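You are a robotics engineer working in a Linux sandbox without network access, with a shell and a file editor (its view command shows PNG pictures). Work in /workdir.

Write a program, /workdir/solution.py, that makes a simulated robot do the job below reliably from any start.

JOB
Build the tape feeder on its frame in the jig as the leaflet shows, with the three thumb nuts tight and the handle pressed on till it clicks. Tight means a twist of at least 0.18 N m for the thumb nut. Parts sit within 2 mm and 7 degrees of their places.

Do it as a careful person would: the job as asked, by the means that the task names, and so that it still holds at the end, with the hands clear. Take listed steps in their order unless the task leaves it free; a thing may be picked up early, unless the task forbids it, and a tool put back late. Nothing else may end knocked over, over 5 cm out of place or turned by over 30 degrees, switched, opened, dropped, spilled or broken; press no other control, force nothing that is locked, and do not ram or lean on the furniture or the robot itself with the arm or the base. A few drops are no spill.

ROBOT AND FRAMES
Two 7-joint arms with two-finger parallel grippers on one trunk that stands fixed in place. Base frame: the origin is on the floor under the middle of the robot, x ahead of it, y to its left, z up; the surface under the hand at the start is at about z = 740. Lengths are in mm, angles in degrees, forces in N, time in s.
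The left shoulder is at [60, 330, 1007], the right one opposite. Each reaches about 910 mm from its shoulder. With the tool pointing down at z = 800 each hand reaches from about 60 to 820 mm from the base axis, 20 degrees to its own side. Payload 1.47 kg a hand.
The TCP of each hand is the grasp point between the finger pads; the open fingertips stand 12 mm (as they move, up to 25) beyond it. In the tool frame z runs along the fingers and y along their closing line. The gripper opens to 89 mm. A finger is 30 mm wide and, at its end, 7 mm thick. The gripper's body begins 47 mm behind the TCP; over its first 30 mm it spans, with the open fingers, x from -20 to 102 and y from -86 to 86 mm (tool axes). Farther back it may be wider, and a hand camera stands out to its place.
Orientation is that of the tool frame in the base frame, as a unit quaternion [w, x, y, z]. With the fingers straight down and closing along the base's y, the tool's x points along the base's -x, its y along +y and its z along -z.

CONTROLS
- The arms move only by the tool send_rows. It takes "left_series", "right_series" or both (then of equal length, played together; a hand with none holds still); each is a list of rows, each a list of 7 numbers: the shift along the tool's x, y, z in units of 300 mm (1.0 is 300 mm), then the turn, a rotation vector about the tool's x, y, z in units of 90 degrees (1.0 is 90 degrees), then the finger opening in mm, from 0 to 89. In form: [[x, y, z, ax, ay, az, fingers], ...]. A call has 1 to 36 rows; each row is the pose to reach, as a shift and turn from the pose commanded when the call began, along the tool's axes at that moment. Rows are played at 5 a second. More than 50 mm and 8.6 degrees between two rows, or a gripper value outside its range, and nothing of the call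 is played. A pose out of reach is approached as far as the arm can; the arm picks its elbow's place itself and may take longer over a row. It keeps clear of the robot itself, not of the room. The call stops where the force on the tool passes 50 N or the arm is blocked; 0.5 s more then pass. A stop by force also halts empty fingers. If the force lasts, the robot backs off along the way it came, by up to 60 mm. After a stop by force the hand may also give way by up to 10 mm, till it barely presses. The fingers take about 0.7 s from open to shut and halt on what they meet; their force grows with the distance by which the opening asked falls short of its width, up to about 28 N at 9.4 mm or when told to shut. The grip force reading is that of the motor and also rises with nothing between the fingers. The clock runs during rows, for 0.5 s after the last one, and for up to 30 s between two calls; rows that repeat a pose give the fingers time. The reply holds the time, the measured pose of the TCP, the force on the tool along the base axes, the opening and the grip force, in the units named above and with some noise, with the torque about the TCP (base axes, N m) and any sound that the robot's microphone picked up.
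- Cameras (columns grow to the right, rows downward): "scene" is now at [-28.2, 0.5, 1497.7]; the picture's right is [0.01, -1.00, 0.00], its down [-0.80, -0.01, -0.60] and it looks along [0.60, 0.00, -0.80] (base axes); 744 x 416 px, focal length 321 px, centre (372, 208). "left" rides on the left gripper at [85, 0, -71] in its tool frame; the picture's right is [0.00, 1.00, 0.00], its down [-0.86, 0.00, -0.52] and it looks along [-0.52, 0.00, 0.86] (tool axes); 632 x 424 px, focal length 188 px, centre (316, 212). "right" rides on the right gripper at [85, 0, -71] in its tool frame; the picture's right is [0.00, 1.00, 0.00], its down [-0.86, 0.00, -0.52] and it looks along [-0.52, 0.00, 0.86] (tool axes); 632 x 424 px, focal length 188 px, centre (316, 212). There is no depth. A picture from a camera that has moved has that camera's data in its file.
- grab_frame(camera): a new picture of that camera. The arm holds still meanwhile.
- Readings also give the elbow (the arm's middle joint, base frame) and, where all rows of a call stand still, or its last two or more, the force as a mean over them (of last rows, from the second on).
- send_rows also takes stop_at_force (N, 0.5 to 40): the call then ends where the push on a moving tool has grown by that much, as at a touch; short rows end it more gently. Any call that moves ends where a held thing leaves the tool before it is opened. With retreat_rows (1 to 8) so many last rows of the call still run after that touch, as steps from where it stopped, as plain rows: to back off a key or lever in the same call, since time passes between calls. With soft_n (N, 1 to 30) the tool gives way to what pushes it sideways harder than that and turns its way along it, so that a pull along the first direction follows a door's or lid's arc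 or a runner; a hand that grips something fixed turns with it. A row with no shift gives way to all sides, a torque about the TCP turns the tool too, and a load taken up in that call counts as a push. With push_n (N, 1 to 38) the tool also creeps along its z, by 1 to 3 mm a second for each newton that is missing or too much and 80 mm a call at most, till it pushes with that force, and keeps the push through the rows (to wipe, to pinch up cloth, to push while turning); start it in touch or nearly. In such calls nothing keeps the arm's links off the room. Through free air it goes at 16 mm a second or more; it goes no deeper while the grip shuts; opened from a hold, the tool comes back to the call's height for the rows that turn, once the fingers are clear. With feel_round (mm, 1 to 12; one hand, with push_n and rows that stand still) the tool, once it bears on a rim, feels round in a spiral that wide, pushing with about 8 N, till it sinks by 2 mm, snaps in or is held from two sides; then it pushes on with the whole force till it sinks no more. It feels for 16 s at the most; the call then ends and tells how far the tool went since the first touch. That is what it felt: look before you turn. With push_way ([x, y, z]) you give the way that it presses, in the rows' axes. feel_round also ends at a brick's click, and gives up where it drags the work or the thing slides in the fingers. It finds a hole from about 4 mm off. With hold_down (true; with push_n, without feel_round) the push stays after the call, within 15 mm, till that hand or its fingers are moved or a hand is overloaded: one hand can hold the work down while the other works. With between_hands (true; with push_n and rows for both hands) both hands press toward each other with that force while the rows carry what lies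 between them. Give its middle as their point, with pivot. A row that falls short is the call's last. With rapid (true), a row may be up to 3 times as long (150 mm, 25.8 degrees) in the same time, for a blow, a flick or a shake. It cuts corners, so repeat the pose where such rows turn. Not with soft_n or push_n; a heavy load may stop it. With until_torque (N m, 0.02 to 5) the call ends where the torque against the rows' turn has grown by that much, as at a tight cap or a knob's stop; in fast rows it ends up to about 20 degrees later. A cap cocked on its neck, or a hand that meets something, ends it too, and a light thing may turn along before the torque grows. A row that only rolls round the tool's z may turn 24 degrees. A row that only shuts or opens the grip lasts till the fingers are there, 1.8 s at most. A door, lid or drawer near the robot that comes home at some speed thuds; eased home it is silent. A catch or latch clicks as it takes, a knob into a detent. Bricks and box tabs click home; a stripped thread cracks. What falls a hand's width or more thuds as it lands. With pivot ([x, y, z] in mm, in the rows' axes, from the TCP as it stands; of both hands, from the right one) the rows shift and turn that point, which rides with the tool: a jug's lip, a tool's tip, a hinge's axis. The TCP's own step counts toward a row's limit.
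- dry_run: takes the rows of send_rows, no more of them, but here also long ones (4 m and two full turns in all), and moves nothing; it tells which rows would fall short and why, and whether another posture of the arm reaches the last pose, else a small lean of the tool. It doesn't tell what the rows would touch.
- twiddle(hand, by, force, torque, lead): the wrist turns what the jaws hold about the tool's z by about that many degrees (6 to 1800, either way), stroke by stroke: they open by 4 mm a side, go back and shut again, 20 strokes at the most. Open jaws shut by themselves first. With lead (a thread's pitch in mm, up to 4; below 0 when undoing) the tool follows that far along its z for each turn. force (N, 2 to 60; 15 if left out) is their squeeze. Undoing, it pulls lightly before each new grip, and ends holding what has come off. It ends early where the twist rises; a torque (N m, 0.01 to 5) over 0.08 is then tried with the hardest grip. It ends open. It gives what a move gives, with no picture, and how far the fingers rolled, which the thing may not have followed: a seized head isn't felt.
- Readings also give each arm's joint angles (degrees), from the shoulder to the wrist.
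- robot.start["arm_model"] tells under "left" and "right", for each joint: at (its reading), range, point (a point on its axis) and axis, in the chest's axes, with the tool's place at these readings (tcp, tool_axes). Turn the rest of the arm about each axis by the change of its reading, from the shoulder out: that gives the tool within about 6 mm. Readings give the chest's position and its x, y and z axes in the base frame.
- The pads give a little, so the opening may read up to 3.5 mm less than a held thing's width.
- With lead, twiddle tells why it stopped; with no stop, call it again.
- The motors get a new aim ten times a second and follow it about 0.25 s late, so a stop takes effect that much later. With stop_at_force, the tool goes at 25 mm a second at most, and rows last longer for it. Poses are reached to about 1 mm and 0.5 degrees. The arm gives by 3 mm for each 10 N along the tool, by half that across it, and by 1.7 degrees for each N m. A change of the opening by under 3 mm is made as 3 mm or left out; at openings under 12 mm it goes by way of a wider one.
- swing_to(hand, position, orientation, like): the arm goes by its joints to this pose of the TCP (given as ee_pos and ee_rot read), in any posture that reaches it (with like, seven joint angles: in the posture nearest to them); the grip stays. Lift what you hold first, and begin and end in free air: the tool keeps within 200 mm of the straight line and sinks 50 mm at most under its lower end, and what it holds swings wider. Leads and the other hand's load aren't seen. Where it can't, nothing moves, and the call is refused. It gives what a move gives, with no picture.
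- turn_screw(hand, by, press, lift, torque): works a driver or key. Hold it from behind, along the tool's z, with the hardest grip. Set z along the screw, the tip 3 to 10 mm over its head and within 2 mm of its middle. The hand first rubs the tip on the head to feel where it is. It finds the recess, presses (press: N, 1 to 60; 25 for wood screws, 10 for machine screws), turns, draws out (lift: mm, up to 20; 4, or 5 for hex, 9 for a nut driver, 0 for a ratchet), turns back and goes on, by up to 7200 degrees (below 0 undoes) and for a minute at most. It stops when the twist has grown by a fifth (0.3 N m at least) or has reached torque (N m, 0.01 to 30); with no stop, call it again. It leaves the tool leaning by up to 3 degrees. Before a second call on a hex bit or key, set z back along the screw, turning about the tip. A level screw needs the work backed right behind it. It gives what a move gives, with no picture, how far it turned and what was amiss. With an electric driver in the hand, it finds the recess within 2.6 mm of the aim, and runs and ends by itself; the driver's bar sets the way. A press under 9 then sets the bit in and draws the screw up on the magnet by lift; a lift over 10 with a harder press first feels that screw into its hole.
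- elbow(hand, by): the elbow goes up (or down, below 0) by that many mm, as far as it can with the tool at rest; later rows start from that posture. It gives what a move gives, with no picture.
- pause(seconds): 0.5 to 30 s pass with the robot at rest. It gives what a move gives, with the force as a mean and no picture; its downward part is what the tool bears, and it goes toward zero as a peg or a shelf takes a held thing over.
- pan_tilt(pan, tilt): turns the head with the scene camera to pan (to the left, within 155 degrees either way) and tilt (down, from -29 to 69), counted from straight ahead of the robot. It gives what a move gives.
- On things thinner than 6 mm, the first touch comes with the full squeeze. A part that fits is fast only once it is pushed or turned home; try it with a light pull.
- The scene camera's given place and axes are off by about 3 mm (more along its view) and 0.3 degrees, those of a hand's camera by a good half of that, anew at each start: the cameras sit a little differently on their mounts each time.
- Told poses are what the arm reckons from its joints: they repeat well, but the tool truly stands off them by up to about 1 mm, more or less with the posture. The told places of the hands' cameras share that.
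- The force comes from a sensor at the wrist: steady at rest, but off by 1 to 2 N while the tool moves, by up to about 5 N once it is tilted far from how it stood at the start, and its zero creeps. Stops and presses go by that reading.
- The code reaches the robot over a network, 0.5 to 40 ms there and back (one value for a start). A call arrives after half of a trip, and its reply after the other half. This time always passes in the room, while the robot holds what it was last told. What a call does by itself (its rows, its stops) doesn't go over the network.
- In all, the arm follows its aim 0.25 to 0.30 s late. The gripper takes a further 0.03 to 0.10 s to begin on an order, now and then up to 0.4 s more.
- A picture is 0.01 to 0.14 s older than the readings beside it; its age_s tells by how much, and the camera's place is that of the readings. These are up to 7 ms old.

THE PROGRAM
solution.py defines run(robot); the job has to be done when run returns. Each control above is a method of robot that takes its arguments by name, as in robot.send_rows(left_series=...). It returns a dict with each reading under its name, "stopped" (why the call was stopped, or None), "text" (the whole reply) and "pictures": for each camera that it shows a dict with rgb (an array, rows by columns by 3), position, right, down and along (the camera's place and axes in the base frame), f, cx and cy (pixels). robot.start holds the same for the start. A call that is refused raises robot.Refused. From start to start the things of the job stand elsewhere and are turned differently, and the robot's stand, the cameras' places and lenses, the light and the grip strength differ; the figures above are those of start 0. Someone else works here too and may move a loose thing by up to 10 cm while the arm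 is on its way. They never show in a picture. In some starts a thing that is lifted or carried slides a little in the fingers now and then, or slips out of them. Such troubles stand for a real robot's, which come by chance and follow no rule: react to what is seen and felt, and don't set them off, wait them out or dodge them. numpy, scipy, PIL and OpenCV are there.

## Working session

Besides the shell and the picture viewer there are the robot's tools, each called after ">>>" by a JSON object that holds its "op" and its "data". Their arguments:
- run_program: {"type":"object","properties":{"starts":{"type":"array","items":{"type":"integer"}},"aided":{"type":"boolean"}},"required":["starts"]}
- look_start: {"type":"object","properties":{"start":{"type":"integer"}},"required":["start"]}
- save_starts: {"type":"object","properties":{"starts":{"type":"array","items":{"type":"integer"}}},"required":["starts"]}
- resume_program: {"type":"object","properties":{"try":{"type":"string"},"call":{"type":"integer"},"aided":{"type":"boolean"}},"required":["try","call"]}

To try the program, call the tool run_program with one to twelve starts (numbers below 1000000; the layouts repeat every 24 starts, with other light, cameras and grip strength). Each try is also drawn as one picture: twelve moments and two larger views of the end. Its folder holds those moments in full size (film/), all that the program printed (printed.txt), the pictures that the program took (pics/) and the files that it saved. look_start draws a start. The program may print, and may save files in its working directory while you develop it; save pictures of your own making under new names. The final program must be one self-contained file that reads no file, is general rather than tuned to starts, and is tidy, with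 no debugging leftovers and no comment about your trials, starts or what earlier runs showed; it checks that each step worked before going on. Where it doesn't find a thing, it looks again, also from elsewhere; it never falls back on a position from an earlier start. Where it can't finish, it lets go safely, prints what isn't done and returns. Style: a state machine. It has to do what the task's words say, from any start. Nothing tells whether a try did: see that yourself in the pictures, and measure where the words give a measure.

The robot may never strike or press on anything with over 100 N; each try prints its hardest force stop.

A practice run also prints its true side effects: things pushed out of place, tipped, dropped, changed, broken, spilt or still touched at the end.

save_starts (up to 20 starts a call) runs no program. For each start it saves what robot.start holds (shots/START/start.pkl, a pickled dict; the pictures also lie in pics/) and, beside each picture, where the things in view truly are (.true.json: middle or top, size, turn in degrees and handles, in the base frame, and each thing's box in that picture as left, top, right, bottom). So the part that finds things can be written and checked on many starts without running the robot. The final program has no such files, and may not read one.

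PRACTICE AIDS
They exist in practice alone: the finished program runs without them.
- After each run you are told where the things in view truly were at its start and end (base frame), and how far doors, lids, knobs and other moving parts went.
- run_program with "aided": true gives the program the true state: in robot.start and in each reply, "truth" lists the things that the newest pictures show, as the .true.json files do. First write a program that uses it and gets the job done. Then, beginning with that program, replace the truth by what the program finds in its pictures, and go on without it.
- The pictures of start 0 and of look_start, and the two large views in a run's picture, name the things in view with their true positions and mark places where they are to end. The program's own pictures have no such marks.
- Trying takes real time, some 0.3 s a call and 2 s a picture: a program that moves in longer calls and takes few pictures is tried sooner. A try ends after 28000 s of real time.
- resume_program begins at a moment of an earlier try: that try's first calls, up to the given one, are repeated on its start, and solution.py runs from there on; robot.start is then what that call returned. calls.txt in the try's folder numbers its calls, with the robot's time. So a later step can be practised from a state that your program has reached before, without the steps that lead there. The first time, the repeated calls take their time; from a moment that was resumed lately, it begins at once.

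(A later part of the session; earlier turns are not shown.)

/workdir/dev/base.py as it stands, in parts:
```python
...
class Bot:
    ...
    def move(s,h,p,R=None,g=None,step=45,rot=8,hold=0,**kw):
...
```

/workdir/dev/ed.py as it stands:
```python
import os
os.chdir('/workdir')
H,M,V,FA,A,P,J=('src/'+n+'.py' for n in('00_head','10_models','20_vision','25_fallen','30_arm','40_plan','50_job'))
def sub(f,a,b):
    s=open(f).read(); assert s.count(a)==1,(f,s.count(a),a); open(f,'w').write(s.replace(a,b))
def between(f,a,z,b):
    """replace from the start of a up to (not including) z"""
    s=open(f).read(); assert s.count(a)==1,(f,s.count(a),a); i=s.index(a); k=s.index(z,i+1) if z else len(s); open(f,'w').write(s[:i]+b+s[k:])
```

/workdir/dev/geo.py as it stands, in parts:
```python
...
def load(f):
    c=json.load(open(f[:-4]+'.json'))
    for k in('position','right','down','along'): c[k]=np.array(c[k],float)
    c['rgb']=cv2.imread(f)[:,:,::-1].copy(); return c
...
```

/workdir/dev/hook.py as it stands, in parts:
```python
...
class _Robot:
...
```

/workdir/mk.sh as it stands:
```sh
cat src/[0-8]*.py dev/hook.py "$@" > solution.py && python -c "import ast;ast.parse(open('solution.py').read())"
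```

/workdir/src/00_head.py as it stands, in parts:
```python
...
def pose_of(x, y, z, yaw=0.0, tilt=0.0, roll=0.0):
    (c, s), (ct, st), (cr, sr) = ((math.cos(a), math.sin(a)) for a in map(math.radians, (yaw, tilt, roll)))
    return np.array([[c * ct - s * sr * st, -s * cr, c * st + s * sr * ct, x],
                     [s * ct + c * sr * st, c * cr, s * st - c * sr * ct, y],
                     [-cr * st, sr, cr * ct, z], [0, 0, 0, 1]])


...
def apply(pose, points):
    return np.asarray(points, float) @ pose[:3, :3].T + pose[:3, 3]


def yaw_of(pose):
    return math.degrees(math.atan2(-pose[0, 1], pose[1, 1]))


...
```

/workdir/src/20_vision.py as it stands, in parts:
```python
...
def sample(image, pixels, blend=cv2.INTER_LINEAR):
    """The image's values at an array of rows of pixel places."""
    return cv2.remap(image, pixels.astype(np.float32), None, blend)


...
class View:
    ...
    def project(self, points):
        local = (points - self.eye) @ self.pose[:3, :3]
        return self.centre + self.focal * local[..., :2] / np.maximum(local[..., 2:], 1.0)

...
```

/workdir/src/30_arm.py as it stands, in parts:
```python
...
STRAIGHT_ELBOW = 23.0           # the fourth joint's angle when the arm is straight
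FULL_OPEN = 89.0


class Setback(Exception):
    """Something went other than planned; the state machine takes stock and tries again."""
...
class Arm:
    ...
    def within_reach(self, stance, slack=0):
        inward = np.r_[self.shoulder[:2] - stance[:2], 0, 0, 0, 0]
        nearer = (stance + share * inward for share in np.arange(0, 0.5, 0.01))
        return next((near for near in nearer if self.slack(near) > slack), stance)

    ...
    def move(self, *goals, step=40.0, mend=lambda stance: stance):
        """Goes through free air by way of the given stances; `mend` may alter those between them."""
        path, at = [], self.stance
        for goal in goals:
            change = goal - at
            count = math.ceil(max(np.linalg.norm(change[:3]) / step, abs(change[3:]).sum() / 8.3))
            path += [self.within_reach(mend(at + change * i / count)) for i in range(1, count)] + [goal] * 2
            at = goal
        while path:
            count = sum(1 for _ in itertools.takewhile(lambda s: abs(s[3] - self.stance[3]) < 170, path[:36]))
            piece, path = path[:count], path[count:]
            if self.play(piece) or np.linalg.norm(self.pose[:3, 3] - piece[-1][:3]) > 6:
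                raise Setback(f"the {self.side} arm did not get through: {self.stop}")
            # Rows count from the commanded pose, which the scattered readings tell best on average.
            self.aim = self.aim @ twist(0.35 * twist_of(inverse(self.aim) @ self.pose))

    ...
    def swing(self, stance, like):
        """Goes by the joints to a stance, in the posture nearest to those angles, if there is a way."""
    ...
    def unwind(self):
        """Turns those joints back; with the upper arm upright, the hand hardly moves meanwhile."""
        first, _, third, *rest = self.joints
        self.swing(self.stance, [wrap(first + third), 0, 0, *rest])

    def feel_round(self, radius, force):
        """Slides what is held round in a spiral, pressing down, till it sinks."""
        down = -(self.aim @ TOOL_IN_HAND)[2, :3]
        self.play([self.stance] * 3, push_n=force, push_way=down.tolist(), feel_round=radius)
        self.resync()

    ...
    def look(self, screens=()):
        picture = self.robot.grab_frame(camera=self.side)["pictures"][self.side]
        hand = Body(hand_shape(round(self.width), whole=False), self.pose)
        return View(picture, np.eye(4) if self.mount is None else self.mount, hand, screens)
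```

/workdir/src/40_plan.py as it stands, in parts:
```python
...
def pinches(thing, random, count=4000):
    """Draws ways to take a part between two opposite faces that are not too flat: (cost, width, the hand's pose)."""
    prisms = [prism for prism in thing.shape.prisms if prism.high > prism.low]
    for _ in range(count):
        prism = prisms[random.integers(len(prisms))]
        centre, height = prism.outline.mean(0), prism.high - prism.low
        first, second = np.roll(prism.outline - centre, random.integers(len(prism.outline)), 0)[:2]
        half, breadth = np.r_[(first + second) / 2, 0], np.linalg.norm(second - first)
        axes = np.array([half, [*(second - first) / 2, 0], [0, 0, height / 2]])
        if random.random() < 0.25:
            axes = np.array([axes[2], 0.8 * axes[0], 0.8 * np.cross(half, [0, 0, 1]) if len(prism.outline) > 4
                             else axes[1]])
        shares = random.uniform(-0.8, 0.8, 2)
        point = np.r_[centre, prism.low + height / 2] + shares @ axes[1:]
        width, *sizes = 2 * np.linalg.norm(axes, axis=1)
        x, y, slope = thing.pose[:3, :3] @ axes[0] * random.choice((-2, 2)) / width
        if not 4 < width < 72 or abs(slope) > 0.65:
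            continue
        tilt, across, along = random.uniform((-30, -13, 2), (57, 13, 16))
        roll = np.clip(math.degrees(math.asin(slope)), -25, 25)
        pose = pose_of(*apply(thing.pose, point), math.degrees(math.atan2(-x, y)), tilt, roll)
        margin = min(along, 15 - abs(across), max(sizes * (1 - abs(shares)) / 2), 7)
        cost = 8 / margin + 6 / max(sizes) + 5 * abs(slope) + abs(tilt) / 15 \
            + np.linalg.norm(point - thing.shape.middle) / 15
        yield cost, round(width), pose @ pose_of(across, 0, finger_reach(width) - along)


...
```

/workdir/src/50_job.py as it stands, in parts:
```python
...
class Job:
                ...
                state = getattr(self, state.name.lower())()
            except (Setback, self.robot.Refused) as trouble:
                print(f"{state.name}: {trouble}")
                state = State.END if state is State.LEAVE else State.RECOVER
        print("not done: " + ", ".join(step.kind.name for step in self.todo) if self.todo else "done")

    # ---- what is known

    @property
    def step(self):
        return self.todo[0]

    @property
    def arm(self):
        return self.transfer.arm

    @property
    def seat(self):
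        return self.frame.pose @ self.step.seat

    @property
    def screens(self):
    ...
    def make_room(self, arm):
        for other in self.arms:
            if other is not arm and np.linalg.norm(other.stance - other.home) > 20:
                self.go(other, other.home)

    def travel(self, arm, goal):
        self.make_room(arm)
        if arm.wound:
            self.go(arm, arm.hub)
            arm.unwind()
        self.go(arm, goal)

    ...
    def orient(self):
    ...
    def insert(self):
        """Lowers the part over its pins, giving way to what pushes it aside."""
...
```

```bash
cd /workdir && sed -n '176,227p' runs/039_start104/trace.txt | sed "s/'orientation': \[[^]]*\], //; s/ F\[[^]]*\] T\[[^]]*\]//" | cut -c1-420; grep -h "swing_to" runs/0[23]*/trace.txt | sed "s/'orientation': \[[^]]*\], //; s/ F\[[^]]*\] T\[[^]]*\]//" | cut -c1-260; python - <<'EOF'
import pickle
s=pickle.load(open('shots/0/start.pkl','rb'))
for side in('left','right'):
    m=s['arm_model'][side]
    J=m['joints'] if 'joints' in m else m
    print(side,[(j['at'],j['range']) for j in J] if isinstance(J,list) else J)
EOF
```

```text
  plan right cost 3.0 w27.5 [331.9 197.7 775.0 179.2 -0.0 0.0] [560.5 77.8 786.7 270.0 -0.0 0.0] part [318.4 197.9] 179.2 score 0.88
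INSPECT stepper drive
  116 t197 14 l  p[340.4 560.3 952.3] w88.8/0.0 j7 -164.5/102  
  117 t198 elbow l {'hand': 'left', 'by': 300} p[340.9 560.0 952.0] w88.8/0.1 j7 -175.0/94  
  118 t203 21 r  p[331.2 198.4 837.7] w88.8/0.1 j7 77.0/32  
  119 t204 elbow r {'hand': 'right', 'by': 300} p[331.3 198.3 837.9] w88.8/0.0 j7 73.0/23  
  120 pic 37 right
  plan right cost 3.0 w27.5 [331.5 197.5 775.0 179.7 -0.0 0.0] [560.5 77.8 786.7 270.0 -0.0 0.0] part [318.0 197.6] 179.7 score 0.91
GRASP stepper drive
  121 t205 4 r  p[331.0 197.6 803.4] w36.4/0.1 j7 73.6/22  
  122 t206 elbow r {'hand': 'right', 'by': 300} p[331.4 197.6 803.8] w36.4/0.1 j7 66.0/6  
  123 t208 8 r {'stop_at_force': 6} p[331.1 197.7 775.2] w36.4/0.0 j7 66.3/6  
  124 pic 38 right
  125 t209 1 r  p[331.1 197.8 775.2] w28.1/27.5 j7 66.3/6  
  126 pic 39 right
  held [12.61 0.53 -35.23 -0.11 0.11 -0.00] score 0.75 moved [-0.42 0.28 -0.00 -0.00 0.00 -0.02]
CARRY stepper drive
  127 t211 3 r {'stop_at_force': 12} p[331.2 197.3 787.2] w28.1/27.4 j7 66.2/6  
  128 t215 18 r  p[560.3 77.5 835.3] w28.1/27.5 j7 -42.7/18  
ALIGN stepper drive
  129 pic 40 right
  track [-0.1 -0.1 0.0] [-0.0 1.2 0.0] score 0.83
  seat [0.01 -0.16 -1.05 0.05 0.09 0.05]
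  goal [559.71 77.57 785.58 270.07 -1.22 0.17]
  130 t216 4 r  p[559.6 77.6 808.7] w28.1/27.8 j7 -42.2/18  
  131 pic 41 right
  track [-0.2 -0.0 0.1] [0.0 1.5 0.0] score 0.86
  seat [-0.14 -0.07 -0.54 -0.05 0.09 0.07]
  goal [559.84 77.77 785.99 270.09 -1.49 0.05]
  132 t217 2 r  p[559.7 77.6 805.2] w28.1/27.9 j7 -42.0/17  
INSERT stepper drive
  133 t221 14 r {'stop_at_force': 5} p[560.3 78.4 787.0] w28.1/28.0 j7 -41.6/17  
  134 t222 3 r  p[560.9 76.7 785.1] w33.5/0.0 j7 -41.6/17  
  135 t224 5 r  p[559.3 78.6 808.7] w34.0/0.0 j7 -41.9/17  
CHECK stepper drive
  136 t224 2 r  p[559.8 77.6 835.7] w34.0/0.1 j7 -42.4/18  
  137 t226 3 r  p[559.5 77.8 834.8] w88.4/0.0 j7 -42.4/18  
  138 pic 42 right
  seat [0.04 -0.47 -0.87 -0.09 0.04 0.00]
  checked [0.10 -0.50 -1.22 -0.05 0.71 0.60] score 0.92
PLAN control card
  plan left cost 0.7 w14.0 [666.8 258.2 769.0 176.6 -0.0 0.0] [558.3 -6.0 785.4 90.0 -0.0 0.0] part [668.8 258.1] -3.4 score 0.89
INSPECT control card
  139 t231 19 r  p[339.3 -560.1 949.8] w88.4/0.1 j7 -33.5/-17  
  140 t233 8 l  p[470.4 329.4 919.4] w88.8/0.1 j7 -141.7/77  
  141 t234 elbow l {'hand': 'left', 'by': 300} p[470.7 329.7 919.8] w88.8/0.0 j7 -159.5/50  
  142 t235 swing_to l {'hand': 'left', 'position': [470.0, 330.0, 920.0], 'like': [13.400000000000006, 0, 0, 100.0, 157.4, -63.9, -159.5]} p[470.0 329.9 919.5] w88.8/0.1 j7 -159.6/50  
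  143 t236 9 l  p[625.3 263.9 838.8] w88.8/0.0 j7 -164.2/51  {'left hand out of reach, approached as far as the arm can': 'row 6 (row 6: the arm is stretched; short by 19.0 mm and 0.0 degrees)'}
  !! SETBACK the left arm did not get through:  (last fit 0.92 z750.5)
RECOVER control card
  144 t241 swing_to l {'hand': 'left', 'position': [625.3, 263.9, 893.8], 'like': [-1.7, 75.2, 51.4, 53.0, 131.2, -87.5, -164.2]} p[624.8 263.7 894.0] w88.8/0.1 j7 -7.9/-34  
  145 t242 elbow l {'hand': 'left', 'by': 300} p[625.0 263.3 894.0] w88.8/0.1 j7 -3.0/-20  
  230 t429 swing_to l {'hand': 'left', 'position': [470.0, 330.0, 920.0], 'like': [2.3999999999999773, 0, 0, 133.3, -15.9, 56.1, 12.5]} p[470.0 329.5 919.9] w88.9/0.1 j7 1.8/-11  
  327 t479 swing_to l {'hand': 'left', 'position': [470.0, 330.0, 920.0], 'like': [-1.6000000000000227, 0, 0, 133.8, 10.3, 54.8, -8.3]} p[469.7 329.7 920.0] w88.4/0.0 j7 -0.9/5  
  277 t407 swing_to l {'hand': 'left', 'position': [470.0, 330.0, 920.0], 'like': [-1.9000000000000057, 0, 0, 133.4, 12.2, 55.3, -9.8]} p[469.6 330.0 920.3] w88.5/0.1 j7 -1.1/6  
  11 t21 swing_to l {'hand': 'left', 'position': [470.0, 330.0, 920.0], 'like': [-1.1999999999999886, 0, 0, 133.5, 7.7, 54.9, -6.0]} p[470.0 329.9 919.6] w88.8/0.1 j7 0.3/-0  
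  277 t401 swing_to l {'hand': 'left', 'position': [470.0, 330.0, 920.0], 'like': [-1.3999999999999773, 0, 0, 133.7, 9.1, 54.7, -7.4]} p[470.2 329.7 920.0] w88.8/0.1 j7 -1.0/5  
  261 t392 swing_to l {'hand': 'left', 'position': [470.0, 330.0, 920.0], 'like': [-1.8000000000000114, 0, 0, 133.5, 10.9, 55.0, -8.6]} p[469.9 329.6 920.2] w88.3/0.0 j7 -0.8/7  
  13 t25 swing_to l {'hand': 'left', 'position': [470.0, 330.0, 920.0], 'like': [-0.19999999999998863, 0, 0, 134.2, 1.8, 53.8, -1.4]} p[469.9 330.3 920.4] w88.9/0.0 j7 0.0/-0  
  142 t235 swing_to l {'hand': 'left', 'position': [470.0, 330.0, 920.0], 'like': [13.400000000000006, 0, 0, 100.0, 157.4, -63.9, -159.5]} p[470.0 329.9 919.5] w88.8/0.1 j7 -159.6/50  
  144 t241 swing_to l {'hand': 'left', 'position': [625.3, 263.9, 893.8], 'like': [-1.7, 75.2, 51.4, 53.0, 131.2, -87.5, -164.2]} p[624.8 263.7 894.0] w88.8/0.1 j7 -7.9/-34  
  275 t405 swing_to l {'hand': 'left', 'position': [470.0, 330.0, 920.0], 'like': [-1.1999999999999886, 0, 0, 133.6, 8.6, 54.9, -6.6]} p[470.0 329.7 920.7] w88.9/0.0 j7 -0.7/4  
left {'at': [34.0, -30.02, -16.06, 124.09, -7.99, 85.01, -159.28], 'range': [[-175.0, 175.0], [-116.0, 118.0], [-175.0, 175.0], [-3.0, 181.0], [-175.0, 175.0], [-95.0, 178.0], [-175.0, 175.0]], 'point': [[60.0, 330.0, 0.0], [60.0, 330.0, 0.0], [-61.5, 412.0, 253.7], [-17.2, 399.6, 278.9], [312.0, 286.7, 325.5], [312.0, 286.7, 325.5], [383.1, 259.8, 228.5]], 'axis': [[0.0, 0.0, -1.0], [0.5592, 0.829, 0.0], [0.4148, -0.2798, -0.8658], [0.3388, 0.9306, -0.1384], [-0.9318, 0.3522, 0.0872], [0.3536, 0.9354, 0.0001], [0.0001, -0.0001, 1.0]], 'slides': [False, False, False, False, False, False, False], 'tcp': [383.1, 259.8, 78.7], 'tool_axes': [[-1.0, -0.0002, 0.0001], [-0.0002, 1.0, 0.0001], [-0.0001, 0.0001, -1.0]]}
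right {'at': [39.85, -7.37, -10.28, 112.57, -1.47, 74.71, -150.02], 'range': [[-175.0, 175.0], [-116.0, 118.0], [-175.0, 175.0], [-3.0, 181.0], [-175.0, 175.0], [-95.0, 178.0], [-175.0, 175.0]], 'point': [[60.0, -330.0, 0.0], [60.0, -330.0, 0.0], [31.1, -354.1, 290.6], [76.5, -328.5, 297.2], [381.1, -154.6, 281.5], [381.1, -154.6, 281.5], [447.0, -116.7, 184.5]], 'axis': [[0.0, 0.0, 1.0], [-0.6408, 0.7677, 0.0], [-0.0985, -0.0823, 0.9917], [-0.4947, 0.8688, 0.0229], [0.8352, 0.4825, -0.2641], [-0.5007, 0.8656, -0.0019], [0.0007, -0.0018, -1.0]], 'slides': [False, False, False, False, False, False, False], 'tcp': [447.1, -117.0, 34.7], 'tool_axes': [[-1.0, -0.0011, -0.0007], [-0.0011, 1.0, -0.0018], [0.0007, -0.0018, -1.0]]}
```

```bash
cd /workdir && sed -n '108,176p' runs/039_start104/trace.txt | grep -v "pic \|track\|seat \|held\|checked" | sed "s/'orientation': \[[^]]*\], //; s/ F\[[^]]*\] T\[[^]]*\]//" | cut -c1-160; echo; grep -h " p\[3[34][0-9]\.[0-9] -\?5[56][0-9]\.[0-9] 9[45]" runs/03[2359]*/trace.txt | grep -o " [lr] .*j7 [-0-9.]*/[-0-9]*" | awk '{print $1,$NF}' | awk '{split($2,a,"/"); printf "%s %d %d\n",$1,int(a[1]/20)*20,int(a[2]/20)*20}' | sort | uniq -c | sort -rn
```

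```text
  80 t147 4 l  p[831.9 232.4 803.3] w23.6/0.0 j7 -11.9/4  
  81 t150 9 l {'stop_at_force': 6} p[831.9 232.2 775.0] w23.6/0.0 j7 -12.0/4  
  83 t151 1 l  p[831.9 231.8 775.0] w14.8/28.1 j7 -11.8/4  
CARRY yellow gear
  85 t152 3 l {'stop_at_force': 12} p[831.8 231.8 787.1] w14.8/28.5 j7 -11.7/4  
  86 t156 16 l  p[566.9 120.0 835.4] w14.8/27.6 j7 -9.1/11  
ALIGN yellow gear
  goal [566.60 120.48 792.06 150.11 19.91 -0.27]
  88 t157 3 l  p[567.0 120.2 815.5] w14.8/28.3 j7 -7.4/9  
  goal [566.40 120.44 791.08 150.22 19.94 -0.17]
  90 t158 2 l  p[566.3 120.1 810.7] w14.8/27.8 j7 -7.8/9  
INSERT yellow gear
  91 t162 15 l {'stop_at_force': 5} p[567.1 120.4 792.7] w14.8/28.2 j7 -7.5/9  
  92 t164 3 l  p[567.0 120.4 792.7] w20.8/0.0 j7 -7.5/9  
  93 t165 4 l  p[566.8 120.7 814.5] w20.8/0.0 j7 -7.9/10  
CHECK yellow gear
  94 t166 2 l  p[566.1 119.9 839.8] w20.8/0.0 j7 -8.4/10  
  95 t168 3 l  p[566.2 120.4 839.8] w88.4/0.0 j7 -8.5/11  
PLAN sprocket wheel
  plan left cost 8.2 w46.7 [900.1 219.4 769.0 165.0 45.0 0.0] [583.3 140.2 791.2 195.0 45.0 0.0] part [907.0 217.6] -0.0 score 0.93
INSPECT sprocket wheel
  97 t172 14 l  p[899.7 220.0 830.7] w88.4/0.1 j7 -14.9/9  
  plan left cost 8.3 w46.7 [900.5 219.4 769.0 165.0 45.0 0.0] [583.3 140.2 791.2 195.0 45.0 0.0] part [907.4 217.6] -0.0 score 0.92
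GRASP sprocket wheel
  99 t173 4 l  p[900.1 219.5 796.9] w55.5/0.0 j7 -15.5/9  
  100 t176 8 l {'stop_at_force': 6} p[901.0 220.0 769.5] w55.5/0.1 j7 -16.1/10  
  102 t177 1 l  p[900.9 220.0 769.4] w46.4/27.8 j7 -16.0/10  
CARRY sprocket wheel
  104 t178 3 l {'stop_at_force': 12} p[901.2 219.8 780.8] w46.4/27.4 j7 -15.7/10  
  105 t182 17 l  p[583.1 140.1 829.8] w46.4/28.4 j7 -47.4/-10  
ALIGN sprocket wheel
  goal [583.41 140.08 791.55 195.20 45.19 -0.05]
  107 t183 3 l  p[583.5 140.3 810.1] w46.4/28.1 j7 -40.4/-11  
  goal [583.45 139.97 791.47 195.15 45.22 -0.09]
  109 t184 2 l  p[583.9 139.9 806.5] w46.4/27.7 j7 -37.2/-12  
INSERT sprocket wheel
  110 t188 11 l {'stop_at_force': 5} p[583.9 140.3 792.6] w46.4/28.0 j7 -32.0/-12 TOUCH 
  111 t189 3 l  p[583.9 140.2 792.5] w52.8/0.0 j7 -33.3/-12  
  112 t190 4 l  p[583.4 140.3 816.0] w52.8/0.0 j7 -41.4/-11  
CHECK sprocket wheel
  113 t191 2 l  p[583.6 140.0 842.9] w52.8/0.0 j7 -50.3/-9  
  114 t192 3 l  p[583.6 140.0 842.8] w88.8/0.1 j7 -50.3/-9  
PLAN stepper drive
  plan right cost 3.0 w27.5 [331.9 197.7 775.0 179.2 -0.0 0.0] [560.5 77.8 786.7 270.0 -0.0 0.0] part [318.4 197.9] 179.2 score 0.88

    130 r -20 -20
    112 l -20 -20
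     59 r -20 0
     36 l -20 0
     18 r 0 -40
     16 l 0 -40
     13 l -20 -40
     11 l -40 -140
      7 r -20 -40
      3 l -40 -160
      2 l -40 20
      1 l 0 -20
      1 l -40 0
      1 l -160 80
      1 l -160 100
```

```bash
cd /workdir && python - <<'EOF'
import sys; sys.path.insert(0,'dev')
from ed import *
between(A,'    @property\n    def wound','    def feel_round','''    @property
    def wound(self):
        """Whether the shoulder or the wrist has flipped over, with its outer joints turned far against each other."""
        return abs(self.joints[2]) > 80 or abs(self.joints[4]) > 115

''')
sub(A,"FULL_OPEN = 89.0\n","HUB_POSTURE = [0, 0, 0, 134, 0, 54, 0]      # the joint angles of an arm that is not wound, at its hub\nFULL_OPEN = 89.0\n")
sub(J,"            arm.unwind()\n","            arm.swing(arm.hub, HUB_POSTURE)\n")
sub(P,"        half, breadth = np.r_[(first + second) / 2, 0], np.linalg.norm(second - first)\n","        half = np.r_[(first + second) / 2, 0]\n")
sub(A,'''raise Setback(f"the {self.side} arm did not get through: {self.stop}")''','''raise Setback(f"the {self.side} arm did not get through: {self.stop or 'out of reach'}")''')
EOF
sh mk.sh; awk 'length>120{print FILENAME": "FNR": "length}' src/*.py
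```

```text
(no output)
```

>>> {"op": "run_program", "data": {"starts": [104,107,108,109,111,128]}}

```text
start 104: the program ran to its end; ended at 906 s after 562 calls; force stops 0; side effects: none; picture: runs/040_start104/film.png
truly, at the start (base frame, mm): white gear middle [408.0, 72.0, 751.0], turned 9.0 degrees; yellow gear middle [831.0, 232.0, 747.0], turned -105.0 degrees; sprocket wheel middle [908.0, 218.0, 745.0], turned 179.0 degrees; stepper drive middle [318.0, 198.0, 751.0], turned -179.0 degrees; feeder control card middle [670.0, 258.0, 746.0], turned -3.0 degrees; guide roller middle [740.0, 314.0, 750.0], turned -4.0 degrees; guide roller middle [442.0, 241.0, 750.0], turned 21.0 degrees; peel wheel middle [423.0, -29.0, 749.0], turned -113.0 degrees; pinch wheel middle [730.0, -237.0, 749.0], turned 147.0 degrees; latch lever middle [556.0, -244.0, 749.0], turned -116.0 degrees; feeder side cover middle [710.0, 45.0, 748.0], turned -83.0 degrees; thumb nut middle [493.0, -316.0, 747.0], turned -65.0 degrees; thumb nut middle [707.0, -379.0, 747.0], turned 43.0 degrees; thumb nut middle [648.0, -377.0, 747.0], turned 102.0 degrees; feeder handle middle [660.0, -243.0, 753.0], turned 11.0 degrees; feeder frame middle [576.0, -2.0, 766.0], turned -90.0 degrees
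truly, at the end (base frame, mm): white gear middle [562.0, 92.0, 762.0], turned 6.0 degrees; yellow gear middle [567.0, 122.0, 764.0], turned -115.0 degrees; sprocket wheel middle [591.0, 142.0, 768.0], turned -151.0 degrees; stepper drive middle [562.0, 65.0, 763.0], turned -90.0 degrees; feeder control card middle [559.0, -7.0, 763.0], turned -90.0 degrees; guide roller middle [603.0, 80.0, 762.0], turned -5.0 degrees; guide roller middle [605.0, 28.0, 762.0], turned 22.0 degrees; peel wheel middle [601.0, -68.0, 761.0], turned -111.0 degrees; pinch wheel middle [601.0, -97.0, 761.0], turned 147.0 degrees; latch lever middle [551.0, -115.0, 761.0], turned -90.0 degrees; feeder side cover middle [576.0, 20.0, 782.0], turned -90.0 degrees; thumb nut middle [608.0, -20.0, 784.0], turned -120.0 degrees; thumb nut middle [544.0, 160.0, 784.0], turned 4.0 degrees; thumb nut middle [577.0, -124.0, 784.0], turned 77.0 degrees; feeder handle middle [601.0, -157.0, 765.0], turned 90.0 degrees
white gear fitted
yellow gear fitted
sprocket wheel fitted
stepper drive fitted
control card fitted
guide roller fitted
guide roller fitted
latch lever fitted
pinch wheel fitted
peel wheel fitted
side cover fitted
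thumb nut fitted
thumb nut fitted
thumb nut fitted
handle fitted
done

start 107: the program ran to its end; ended at 1047 s after 628 calls; force stops 0; side effects: none; picture: runs/040_start107/film.png
truly, at the start (base frame, mm): white gear middle [460.0, 100.0, 751.0], turned -93.0 degrees; yellow gear middle [816.0, 451.0, 747.0], turned -144.0 degrees; sprocket wheel middle [633.0, 347.0, 745.0], turned 169.0 degrees; stepper drive middle [776.0, 348.0, 751.0], turned 167.0 degrees; feeder control card middle [431.0, 359.0, 746.0], turned 0.0 degrees; guide roller middle [832.0, 225.0, 750.0], turned -162.0 degrees; guide roller middle [671.0, 278.0, 750.0], turned -80.0 degrees; peel wheel middle [520.0, -15.0, 749.0], turned 87.0 degrees; pinch wheel middle [695.0, -324.0, 749.0], turned -47.0 degrees; latch lever middle [731.0, -216.0, 749.0], turned 150.0 degrees; feeder side cover middle [781.0, 13.0, 748.0], turned -96.0 degrees; thumb nut middle [825.0, -197.0, 747.0], turned 106.0 degrees; thumb nut middle [563.0, -216.0, 747.0], turned 28.0 degrees; thumb nut middle [607.0, -270.0, 747.0], turned -176.0 degrees; feeder handle middle [753.0, -389.0, 753.0], turned -149.0 degrees; feeder frame middle [626.0, 48.0, 766.0], turned -90.0 degrees
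truly, at the end (base frame, mm): white gear middle [611.0, 142.0, 762.0], turned -92.0 degrees; yellow gear middle [617.0, 172.0, 764.0], turned -158.0 degrees; sprocket wheel middle [641.0, 193.0, 768.0], turned 169.0 degrees; stepper drive middle [611.0, 115.0, 763.0], turned -90.0 degrees; feeder control card middle [609.0, 43.0, 763.0], turned -90.0 degrees; guide roller middle [655.0, 78.0, 762.0], turned -163.0 degrees; guide roller middle [653.0, 130.0, 762.0], turned -76.0 degrees; peel wheel middle [651.0, -18.0, 761.0], turned 86.0 degrees; pinch wheel middle [651.0, -47.0, 761.0], turned -51.0 degrees; latch lever middle [601.0, -64.0, 761.0], turned -90.0 degrees; feeder side cover middle [626.0, 69.0, 782.0], turned -90.0 degrees; thumb nut middle [627.0, -74.0, 784.0], turned 71.0 degrees; thumb nut middle [594.0, 210.0, 784.0], turned 4.0 degrees; thumb nut middle [658.0, 30.0, 784.0], turned 161.0 degrees; feeder handle middle [651.0, -107.0, 765.0], turned -90.0 degrees
white gear fitted
yellow gear fitted
sprocket wheel fitted
stepper drive fitted
control card fitted
guide roller fitted
guide roller fitted
latch lever fitted
pinch wheel fitted
peel wheel fitted
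side cover fitted
thumb nut fitted
thumb nut fitted
thumb nut fitted
handle fitted
done

start 108: the program ran to its end; ended at 952 s after 588 calls; force stops 0; side effects: none; picture: runs/040_start108/film.png
truly, at the start (base frame, mm): white gear middle [532.0, 332.0, 751.0], turned 106.0 degrees; yellow gear middle [677.0, 371.0, 747.0], turned -71.0 degrees; sprocket wheel middle [437.0, 106.0, 745.0], turned 52.0 degrees; stepper drive middle [553.0, 423.0, 751.0], turned -103.0 degrees; feeder control card middle [680.0, 471.0, 746.0], turned 89.0 degrees; guide roller middle [795.0, 506.0, 750.0], turned 14.0 degrees; guide roller middle [352.0, 193.0, 750.0], turned -35.0 degrees; peel wheel middle [540.0, -258.0, 749.0], turned 115.0 degrees; pinch wheel middle [624.0, -201.0, 749.0], turned -150.0 degrees; latch lever middle [709.0, -173.0, 749.0], turned 58.0 degrees; feeder side cover middle [707.0, 74.0, 748.0], turned -87.0 degrees; thumb nut middle [502.0, -135.0, 747.0], turned -37.0 degrees; thumb nut middle [336.0, -58.0, 747.0], turned -109.0 degrees; thumb nut middle [376.0, -122.0, 747.0], turned 111.0 degrees; feeder handle middle [453.0, -33.0, 753.0], turned -180.0 degrees; feeder frame middle [576.0, 98.0, 766.0], turned -90.0 degrees
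truly, at the end (base frame, mm): white gear middle [561.0, 192.0, 762.0], turned 105.0 degrees; yellow gear middle [567.0, 221.0, 764.0], turned -105.0 degrees; sprocket wheel middle [591.0, 242.0, 768.0], turned 52.0 degrees; stepper drive middle [562.0, 165.0, 763.0], turned -90.0 degrees; feeder control card middle [559.0, 92.0, 763.0], turned -90.0 degrees; guide roller middle [605.0, 128.0, 762.0], turned 15.0 degrees; guide roller middle [603.0, 180.0, 762.0], turned -32.0 degrees; peel wheel middle [601.0, 32.0, 761.0], turned 145.0 degrees; pinch wheel middle [601.0, 2.0, 761.0], turned -109.0 degrees; latch lever middle [551.0, -15.0, 761.0], turned -90.0 degrees; feeder side cover middle [576.0, 119.0, 782.0], turned -90.0 degrees; thumb nut middle [544.0, 260.0, 784.0], turned -69.0 degrees; thumb nut middle [608.0, 80.0, 784.0], turned -138.0 degrees; thumb nut middle [577.0, -24.0, 784.0], turned 79.0 degrees; feeder handle middle [601.0, -57.0, 765.0], turned -90.0 degrees
white gear fitted
yellow gear fitted
sprocket wheel fitted
stepper drive fitted
control card fitted
GRASP: the guide roller is not between the fingers
guide roller fitted
guide roller fitted
latch lever fitted
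pinch wheel fitted
peel wheel fitted
side cover fitted
thumb nut fitted
thumb nut fitted
thumb nut fitted
handle fitted
done

start 109: the program ran to its end; ended at 877 s after 555 calls; force stops 0; side effects: none; picture: runs/040_start109/film.png
truly, at the start (base frame, mm): white gear middle [425.0, 377.0, 751.0], turned -117.0 degrees; yellow gear middle [394.0, 31.0, 747.0], turned -4.0 degrees; sprocket wheel middle [356.0, 112.0, 745.0], turned 151.0 degrees; stepper drive middle [518.0, 304.0, 751.0], turned -133.0 degrees; feeder control card middle [681.0, 292.0, 746.0], turned -50.0 degrees; guide roller middle [482.0, 372.0, 750.0], turned -27.0 degrees; guide roller middle [778.0, 233.0, 750.0], turned 98.0 degrees; peel wheel middle [463.0, -14.0, 749.0], turned -132.0 degrees; pinch wheel middle [777.0, -255.0, 749.0], turned -34.0 degrees; latch lever middle [618.0, -355.0, 749.0], turned 74.0 degrees; feeder side cover middle [710.0, -16.0, 748.0], turned -86.0 degrees; thumb nut middle [439.0, -295.0, 747.0], turned 124.0 degrees; thumb nut middle [524.0, -330.0, 747.0], turned 96.0 degrees; thumb nut middle [481.0, -223.0, 747.0], turned -54.0 degrees; feeder handle middle [679.0, -316.0, 753.0], turned 177.0 degrees; feeder frame middle [576.0, -2.0, 766.0], turned -90.0 degrees
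truly, at the end (base frame, mm): white gear middle [561.0, 92.0, 762.0], turned -119.0 degrees; yellow gear middle [567.0, 122.0, 764.0], turned -13.0 degrees; sprocket wheel middle [591.0, 142.0, 768.0], turned 165.0 degrees; stepper drive middle [561.0, 65.0, 763.0], turned -90.0 degrees; feeder control card middle [559.0, -7.0, 763.0], turned -90.0 degrees; guide roller middle [603.0, 80.0, 762.0], turned -28.0 degrees; guide roller middle [605.0, 28.0, 762.0], turned 100.0 degrees; peel wheel middle [601.0, -68.0, 761.0], turned -124.0 degrees; pinch wheel middle [601.0, -97.0, 761.0], turned -8.0 degrees; latch lever middle [551.0, -115.0, 761.0], turned -91.0 degrees; feeder side cover middle [577.0, 19.0, 782.0], turned -90.0 degrees; thumb nut middle [608.0, -20.0, 784.0], turned 101.0 degrees; thumb nut middle [577.0, -124.0, 784.0], turned 71.0 degrees; thumb nut middle [544.0, 160.0, 784.0], turned -89.0 degrees; feeder handle middle [601.0, -157.0, 765.0], turned -90.0 degrees
white gear fitted
yellow gear fitted
sprocket wheel fitted
stepper drive fitted
control card fitted
guide roller fitted
guide roller fitted
latch lever fitted
pinch wheel fitted
peel wheel fitted
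side cover fitted
thumb nut fitted
thumb nut fitted
thumb nut fitted
handle fitted
done

start 111: the program ran to its end; ended at 986 s after 580 calls; force stops 0; side effects: none; picture: runs/040_start111/film.png
truly, at the start (base frame, mm): white gear middle [644.0, 308.0, 751.0], turned -7.0 degrees; yellow gear middle [738.0, 388.0, 747.0], turned -166.0 degrees; sprocket wheel middle [493.0, 228.0, 745.0], turned 83.0 degrees; stepper drive middle [776.0, 220.0, 751.0], turned 18.0 degrees; feeder control card middle [881.0, 245.0, 746.0], turned 27.0 degrees; guide roller middle [641.0, 153.0, 750.0], turned -46.0 degrees; guide roller middle [503.0, 343.0, 750.0], turned -142.0 degrees; peel wheel middle [555.0, -397.0, 749.0], turned -81.0 degrees; pinch wheel middle [774.0, -316.0, 749.0], turned 169.0 degrees; latch lever middle [674.0, -324.0, 749.0], turned 4.0 degrees; feeder side cover middle [763.0, -80.0, 748.0], turned -83.0 degrees; thumb nut middle [818.0, -444.0, 747.0], turned -6.0 degrees; thumb nut middle [516.0, -198.0, 747.0], turned 48.0 degrees; thumb nut middle [657.0, -424.0, 747.0], turned 6.0 degrees; feeder handle middle [632.0, -501.0, 753.0], turned -67.0 degrees; feeder frame middle [626.0, -52.0, 766.0], turned -90.0 degrees
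truly, at the end (base frame, mm): white gear middle [611.0, 42.0, 762.0], turned -11.0 degrees; yellow gear middle [616.0, 72.0, 764.0], turned 160.0 degrees; sprocket wheel middle [641.0, 92.0, 768.0], turned 83.0 degrees; stepper drive middle [611.0, 15.0, 763.0], turned -90.0 degrees; feeder control card middle [609.0, -58.0, 763.0], turned -90.0 degrees; guide roller middle [655.0, -22.0, 762.0], turned 35.0 degrees; guide roller middle [653.0, 30.0, 762.0], turned -144.0 degrees; peel wheel middle [651.0, -118.0, 761.0], turned -45.0 degrees; pinch wheel middle [651.0, -147.0, 761.0], turned 174.0 degrees; latch lever middle [601.0, -165.0, 761.0], turned -90.0 degrees; feeder side cover middle [626.0, -31.0, 782.0], turned -90.0 degrees; thumb nut middle [627.0, -174.0, 784.0], turned -30.0 degrees; thumb nut middle [594.0, 110.0, 784.0], turned 22.0 degrees; thumb nut middle [658.0, -70.0, 784.0], turned -24.0 degrees; feeder handle middle [651.0, -207.0, 765.0], turned 90.0 degrees
white gear fitted
yellow gear fitted
sprocket wheel fitted
stepper drive fitted
control card fitted
guide roller fitted
guide roller fitted
latch lever fitted
pinch wheel fitted
peel wheel fitted
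side cover fitted
thumb nut fitted
thumb nut fitted
thumb nut fitted
handle fitted
done

start 128: the program ran to its end; ended at 919 s after 559 calls; force stops 0; side effects: none; picture: runs/040_start128/film.png
truly, at the start (base frame, mm): white gear middle [408.0, 72.0, 751.0], turned 9.0 degrees; yellow gear middle [831.0, 232.0, 747.0], turned -105.0 degrees; sprocket wheel middle [908.0, 218.0, 745.0], turned 179.0 degrees; stepper drive middle [318.0, 198.0, 751.0], turned -179.0 degrees; feeder control card middle [670.0, 258.0, 746.0], turned -3.0 degrees; guide roller middle [740.0, 314.0, 750.0], turned -4.0 degrees; guide roller middle [442.0, 241.0, 750.0], turned 21.0 degrees; peel wheel middle [423.0, -29.0, 749.0], turned -113.0 degrees; pinch wheel middle [730.0, -237.0, 749.0], turned 147.0 degrees; latch lever middle [556.0, -244.0, 749.0], turned -116.0 degrees; feeder side cover middle [710.0, 45.0, 748.0], turned -83.0 degrees; thumb nut middle [493.0, -316.0, 747.0], turned -65.0 degrees; thumb nut middle [707.0, -379.0, 747.0], turned 43.0 degrees; thumb nut middle [648.0, -377.0, 747.0], turned 102.0 degrees; feeder handle middle [660.0, -243.0, 753.0], turned 11.0 degrees; feeder frame middle [576.0, -2.0, 766.0], turned -90.0 degrees
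truly, at the end (base frame, mm): white gear middle [561.0, 92.0, 762.0], turned 10.0 degrees; yellow gear middle [566.0, 121.0, 764.0], turned -121.0 degrees; sprocket wheel middle [591.0, 142.0, 768.0], turned -166.0 degrees; stepper drive middle [561.0, 64.0, 763.0], turned -90.0 degrees; feeder control card middle [559.0, -8.0, 763.0], turned -90.0 degrees; guide roller middle [603.0, 80.0, 762.0], turned 0.0 degrees; guide roller middle [605.0, 28.0, 762.0], turned 24.0 degrees; peel wheel middle [601.0, -68.0, 761.0], turned -103.0 degrees; pinch wheel middle [601.0, -98.0, 761.0], turned 155.0 degrees; latch lever middle [551.0, -115.0, 761.0], turned -90.0 degrees; feeder side cover middle [576.0, 19.0, 782.0], turned -90.0 degrees; thumb nut middle [577.0, -124.0, 784.0], turned -90.0 degrees; thumb nut middle [544.0, 160.0, 784.0], turned 18.0 degrees; thumb nut middle [608.0, -20.0, 784.0], turned 76.0 degrees; feeder handle middle [601.0, -157.0, 765.0], turned 90.0 degrees
white gear fitted
yellow gear fitted
sprocket wheel fitted
stepper drive fitted
control card fitted
guide roller fitted
guide roller fitted
latch lever fitted
pinch wheel fitted
peel wheel fitted
side cover fitted
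thumb nut fitted
thumb nut fitted
thumb nut fitted
handle fitted
done
```

```bash
cd /workdir && grep -H -A1 "swing_to" runs/040*/trace.txt | sed "s/{.*} p\[/p[/; s/ F\[[^]]*\] T\[[^]]*\]//" | cut -c1-160; for d in runs/040*; do echo -n "$d: "; grep -h "twist \|^SCREW" $d/trace.txt | awk '{printf "%s ", ($1=="SCREW"?"|":($4==22?"F":"") $2)}'; echo; done; ls runs/00[2-8]*/ | head -50; cat dev/base.py | head -50; cat dev/e1.py
```

```text
runs/040_start104/trace.txt:  142 t237 swing_to l p[470.2 330.0 919.9] w88.8/0.0 j7 -0.3/4  
runs/040_start104/trace.txt-  143 t240 9 l  p[666.5 258.0 830.4] w88.8/0.2 j7 4.5/3  
--
runs/040_start107/trace.txt:  276 t414 swing_to l p[469.8 329.7 919.9] w88.4/0.0 j7 0.3/-1  
runs/040_start107/trace.txt-  277 t417 15 l  p[781.8 14.0 831.0] w88.4/0.1 j7 25.2/4  
--
runs/040_start108/trace.txt:  274 t417 swing_to l p[470.2 330.1 920.3] w88.8/0.0 j7 0.1/-2  
runs/040_start108/trace.txt-  275 t421 15 l  p[704.5 73.3 829.4] w88.8/0.0 j7 -60.8/12  
--
runs/040_start109/trace.txt:  259 t380 swing_to l p[470.0 330.2 920.2] w88.8/0.1 j7 0.1/-1  
runs/040_start109/trace.txt-  260 t384 16 l  p[710.1 -20.3 836.7] w88.8/0.0 j7 -63.5/21  
--
runs/040_start128/trace.txt:  145 t241 swing_to l p[470.3 330.2 920.2] w88.4/0.0 j7 0.2/-1  
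runs/040_start128/trace.txt-  146 t244 9 l  p[667.4 256.5 831.9] w88.4/0.0 j7 4.3/2  
runs/040_start104: | F0.12 -0.02 F0.12 0.24 0.31 0.18 0.16 0.21 | F0.12 0.27 0.32 0.34 | F0.12 0.25 0.22 0.29 
runs/040_start107: | F0.12 0.00 F0.12 0.30 0.19 0.18 0.19 | F0.12 0.20 0.20 0.17 0.23 | F0.12 0.19 0.18 0.18 0.14 0.24 0.15 0.28 
runs/040_start108: | F0.12 0.02 F0.12 0.21 0.22 0.22 | F0.12 0.02 F0.12 0.27 0.27 0.16 0.16 0.22 | F0.12 0.02 F0.12 0.21 0.23 0.14 0.20 
runs/040_start109: | F0.12 0.01 F0.12 0.27 0.17 0.20 0.20 | F0.12 0.34 0.39 0.36 | F0.12 0.24 0.22 0.32 
runs/040_start111: | F0.12 0.01 F0.12 0.15 0.14 0.17 0.22 0.22 0.23 | F0.12 0.20 0.17 0.20 0.29 | F0.12 0.03 F0.12 0.20 0.19 0.19 
runs/040_start128: | F0.12 -0.01 F0.12 0.32 0.29 0.27 | F0.12 0.23 0.22 0.20 | F0.12 0.02 F0.12 0.41 0.35 0.31 
runs/002_start1/:
pics

runs/004_start0/:
calls.txt
film.png
printed.txt
solution.py

runs/005_start0/:
calls.txt
film.png
printed.txt
solution.py

runs/006_start0/:
calls.txt
film.png
printed.txt
solution.py

runs/007_start1/:
calls.txt
film.png
log.pkl
printed.txt
solution.py

runs/008_start0/:
calls.txt
film.png
log.pkl
printed.txt
solution.py
import math, pickle, time
import numpy as np
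import cv2
from scipy.spatial.transform import Rotation as Rot

def q2R(q): return Rot.from_quat([q[1],q[2],q[3],q[0]]).as_matrix()
def R2q(R):
    q=Rot.from_matrix(R).as_quat(); return [float(q[3]),float(q[0]),float(q[1]),float(q[2])]
def Rz(a): return Rot.from_euler('z',a,degrees=True).as_matrix()
def Ry(a): return Rot.from_euler('y',a,degrees=True).as_matrix()
def Rx(a): return Rot.from_euler('x',a,degrees=True).as_matrix()
DOWN=np.diag([-1.,1.,-1.])
def down(yaw=0,pitch=0): return Rz(yaw)@Ry(-pitch)@DOWN

class Bot:
    def __init__(s,robot):
        s.r=robot; s.last=robot.start
        s.grip={h:min(89.,robot.start[h+'_gripper_width']) for h in('left','right')}
    def pose(s,h): return np.array(s.last[h+'_ee_pos'],float), q2R(s.last[h+'_ee_rot'])
    def move(s,h,p,R=None,g=None,step=45,rot=8,hold=0,**kw):
        p0,R0=s.pose(h)
        if R is None: R=R0
        if g is not None: s.grip[h]=g
        d=R0.T@(np.array(p,float)-p0); rv=np.degrees(Rot.from_matrix(R0.T@R).as_rotvec())
        n=max(1,int(math.ceil(max(np.linalg.norm(d)/step,np.linalg.norm(rv)/rot))))
        if n+hold>36:
            f=30/n
            s.move(h,p0+R0@d*f,R0@Rot.from_rotvec(np.radians(rv*f)).as_matrix(),g,step,rot,0,**kw)
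            return s.move(h,p,R,g,step,rot,hold,**kw)
        rows=[[*map(float,d*i/n/300),*map(float,rv*i/n/90),float(s.grip[h])] for i in range(1,n+1)]
        rows+= [rows[-1]]*hold
        s.last=s.r.send_rows(**{h+'_series':rows},**kw)
        return s.last
    def pic(s,c):
        r=s.r.grab_frame(camera=c)
        return r['pictures'][c]
def run(robot):
    b=Bot(robot)
    r=b.move('left',[400,400,1050],down())
    print(r['text']); print(r.keys(), r['pictures'].keys())
    b.move('right',[560,0,1000],down())
    r=robot.grab_frame(camera='right'); print(r['text'],r.keys())
    R=down(0,59)
    for p in ([720,0,950],[830,-70,900],[830,70,900],[840,70,1010],[840,-70,1010]):
        r=b.move('right',p,R); print(r['text'])
        b.pic('right')
    b.move('right',[600,0,950],down())
    for y in (-120,0,120):
        b.move('right',[610,y,830],down()); b.pic('right')
    for y in (120,0,-120):
        b.move('right',[590,y,830],down(0,-31)); b.pic('right')
```

```bash
cd /workdir && cat > dev/leaf.py <<'EOF'
def run(robot):
    r=_Robot(robot); job=r.job=Job(r); _JOB.append(job); job.orient()
    arm=job.arms[1]; L=job.leaflet.pose; ims=[]
    wall=L@pose_of(4,0,0)
    for z in (1010,890):
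      row=[]
      for y in (75,-75):
        p=apply(pose_of(*L[:3,3],yaw_of(L)),[-95+0.4*(z-890),y,0])
        st=arm.within_reach(np.array([p[0],p[1],z,180+yaw_of(L),55,0]))
        job.make_room(arm); arm.move(st); v=arm.look()
        a,b=np.meshgrid(np.linspace(y+110,y-110,700),np.linspace((z-740)*1.1+(10 if z>950 else 20),(z-740)*1.1-(150 if z>950 else 150),520))
        pts=apply(wall,np.dstack([0*a,a,b]))
        row.append(sample(v.rgb,v.project(pts),cv2.INTER_CUBIC))
      ims.append(np.hstack(row))
    cv2.imwrite('leaflet.png',np.vstack(ims).clip(0,255).astype(np.uint8)[...,::-1])
EOF
sh mk.sh dev/leaf.py
```

```text
(no output)
```

>>> {"op": "run_program", "data": {"starts": [109], "aided": true}}

```text
start 109: the program ran to its end; ended at 68 s after 35 calls; force stops 0; side effects: none; picture: runs/041_start109/film.png
truly, at the start (base frame, mm): white gear middle [425.0, 377.0, 751.0], turned -117.0 degrees; yellow gear middle [394.0, 31.0, 747.0], turned -4.0 degrees; sprocket wheel middle [356.0, 112.0, 745.0], turned 151.0 degrees; stepper drive middle [518.0, 304.0, 751.0], turned -133.0 degrees; feeder control card middle [681.0, 292.0, 746.0], turned -50.0 degrees; guide roller middle [482.0, 372.0, 750.0], turned -27.0 degrees; guide roller middle [778.0, 233.0, 750.0], turned 98.0 degrees; peel wheel middle [463.0, -14.0, 749.0], turned -132.0 degrees; pinch wheel middle [777.0, -255.0, 749.0], turned -34.0 degrees; latch lever middle [618.0, -355.0, 749.0], turned 74.0 degrees; feeder side cover middle [710.0, -16.0, 748.0], turned -86.0 degrees; thumb nut middle [439.0, -295.0, 747.0], turned 124.0 degrees; thumb nut middle [524.0, -330.0, 747.0], turned 96.0 degrees; thumb nut middle [481.0, -223.0, 747.0],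 turned -54.0 degrees; feeder handle middle [679.0, -316.0, 753.0], turned 177.0 degrees; feeder frame middle [576.0, -2.0, 766.0], turned -90.0 degrees
truly, at the end (base frame, mm): white gear middle [425.0, 377.0, 751.0], turned -117.0 degrees; yellow gear middle [394.0, 31.0, 747.0], turned -4.0 degrees; sprocket wheel middle [356.0, 112.0, 745.0], turned 151.0 degrees; stepper drive middle [518.0, 304.0, 751.0], turned -133.0 degrees; feeder control card middle [681.0, 292.0, 746.0], turned -50.0 degrees; guide roller middle [778.0, 233.0, 750.0], turned 98.0 degrees; peel wheel middle [463.0, -14.0, 749.0], turned -132.0 degrees; pinch wheel middle [777.0, -255.0, 749.0], turned -34.0 degrees; feeder side cover middle [710.0, -16.0, 748.0], turned -86.0 degrees; thumb nut middle [439.0, -295.0, 747.0], turned 124.0 degrees; thumb nut middle [481.0, -223.0, 747.0], turned -54.0 degrees; feeder handle middle [679.0, -316.0, 753.0], turned 177.0 degrees; tape feeder leaflet middle [966.0, -41.0, 873.0], turned -91.0 degrees; feeder frame middle [576.0, -2.0, 766.0], turned -90.0 degrees
```

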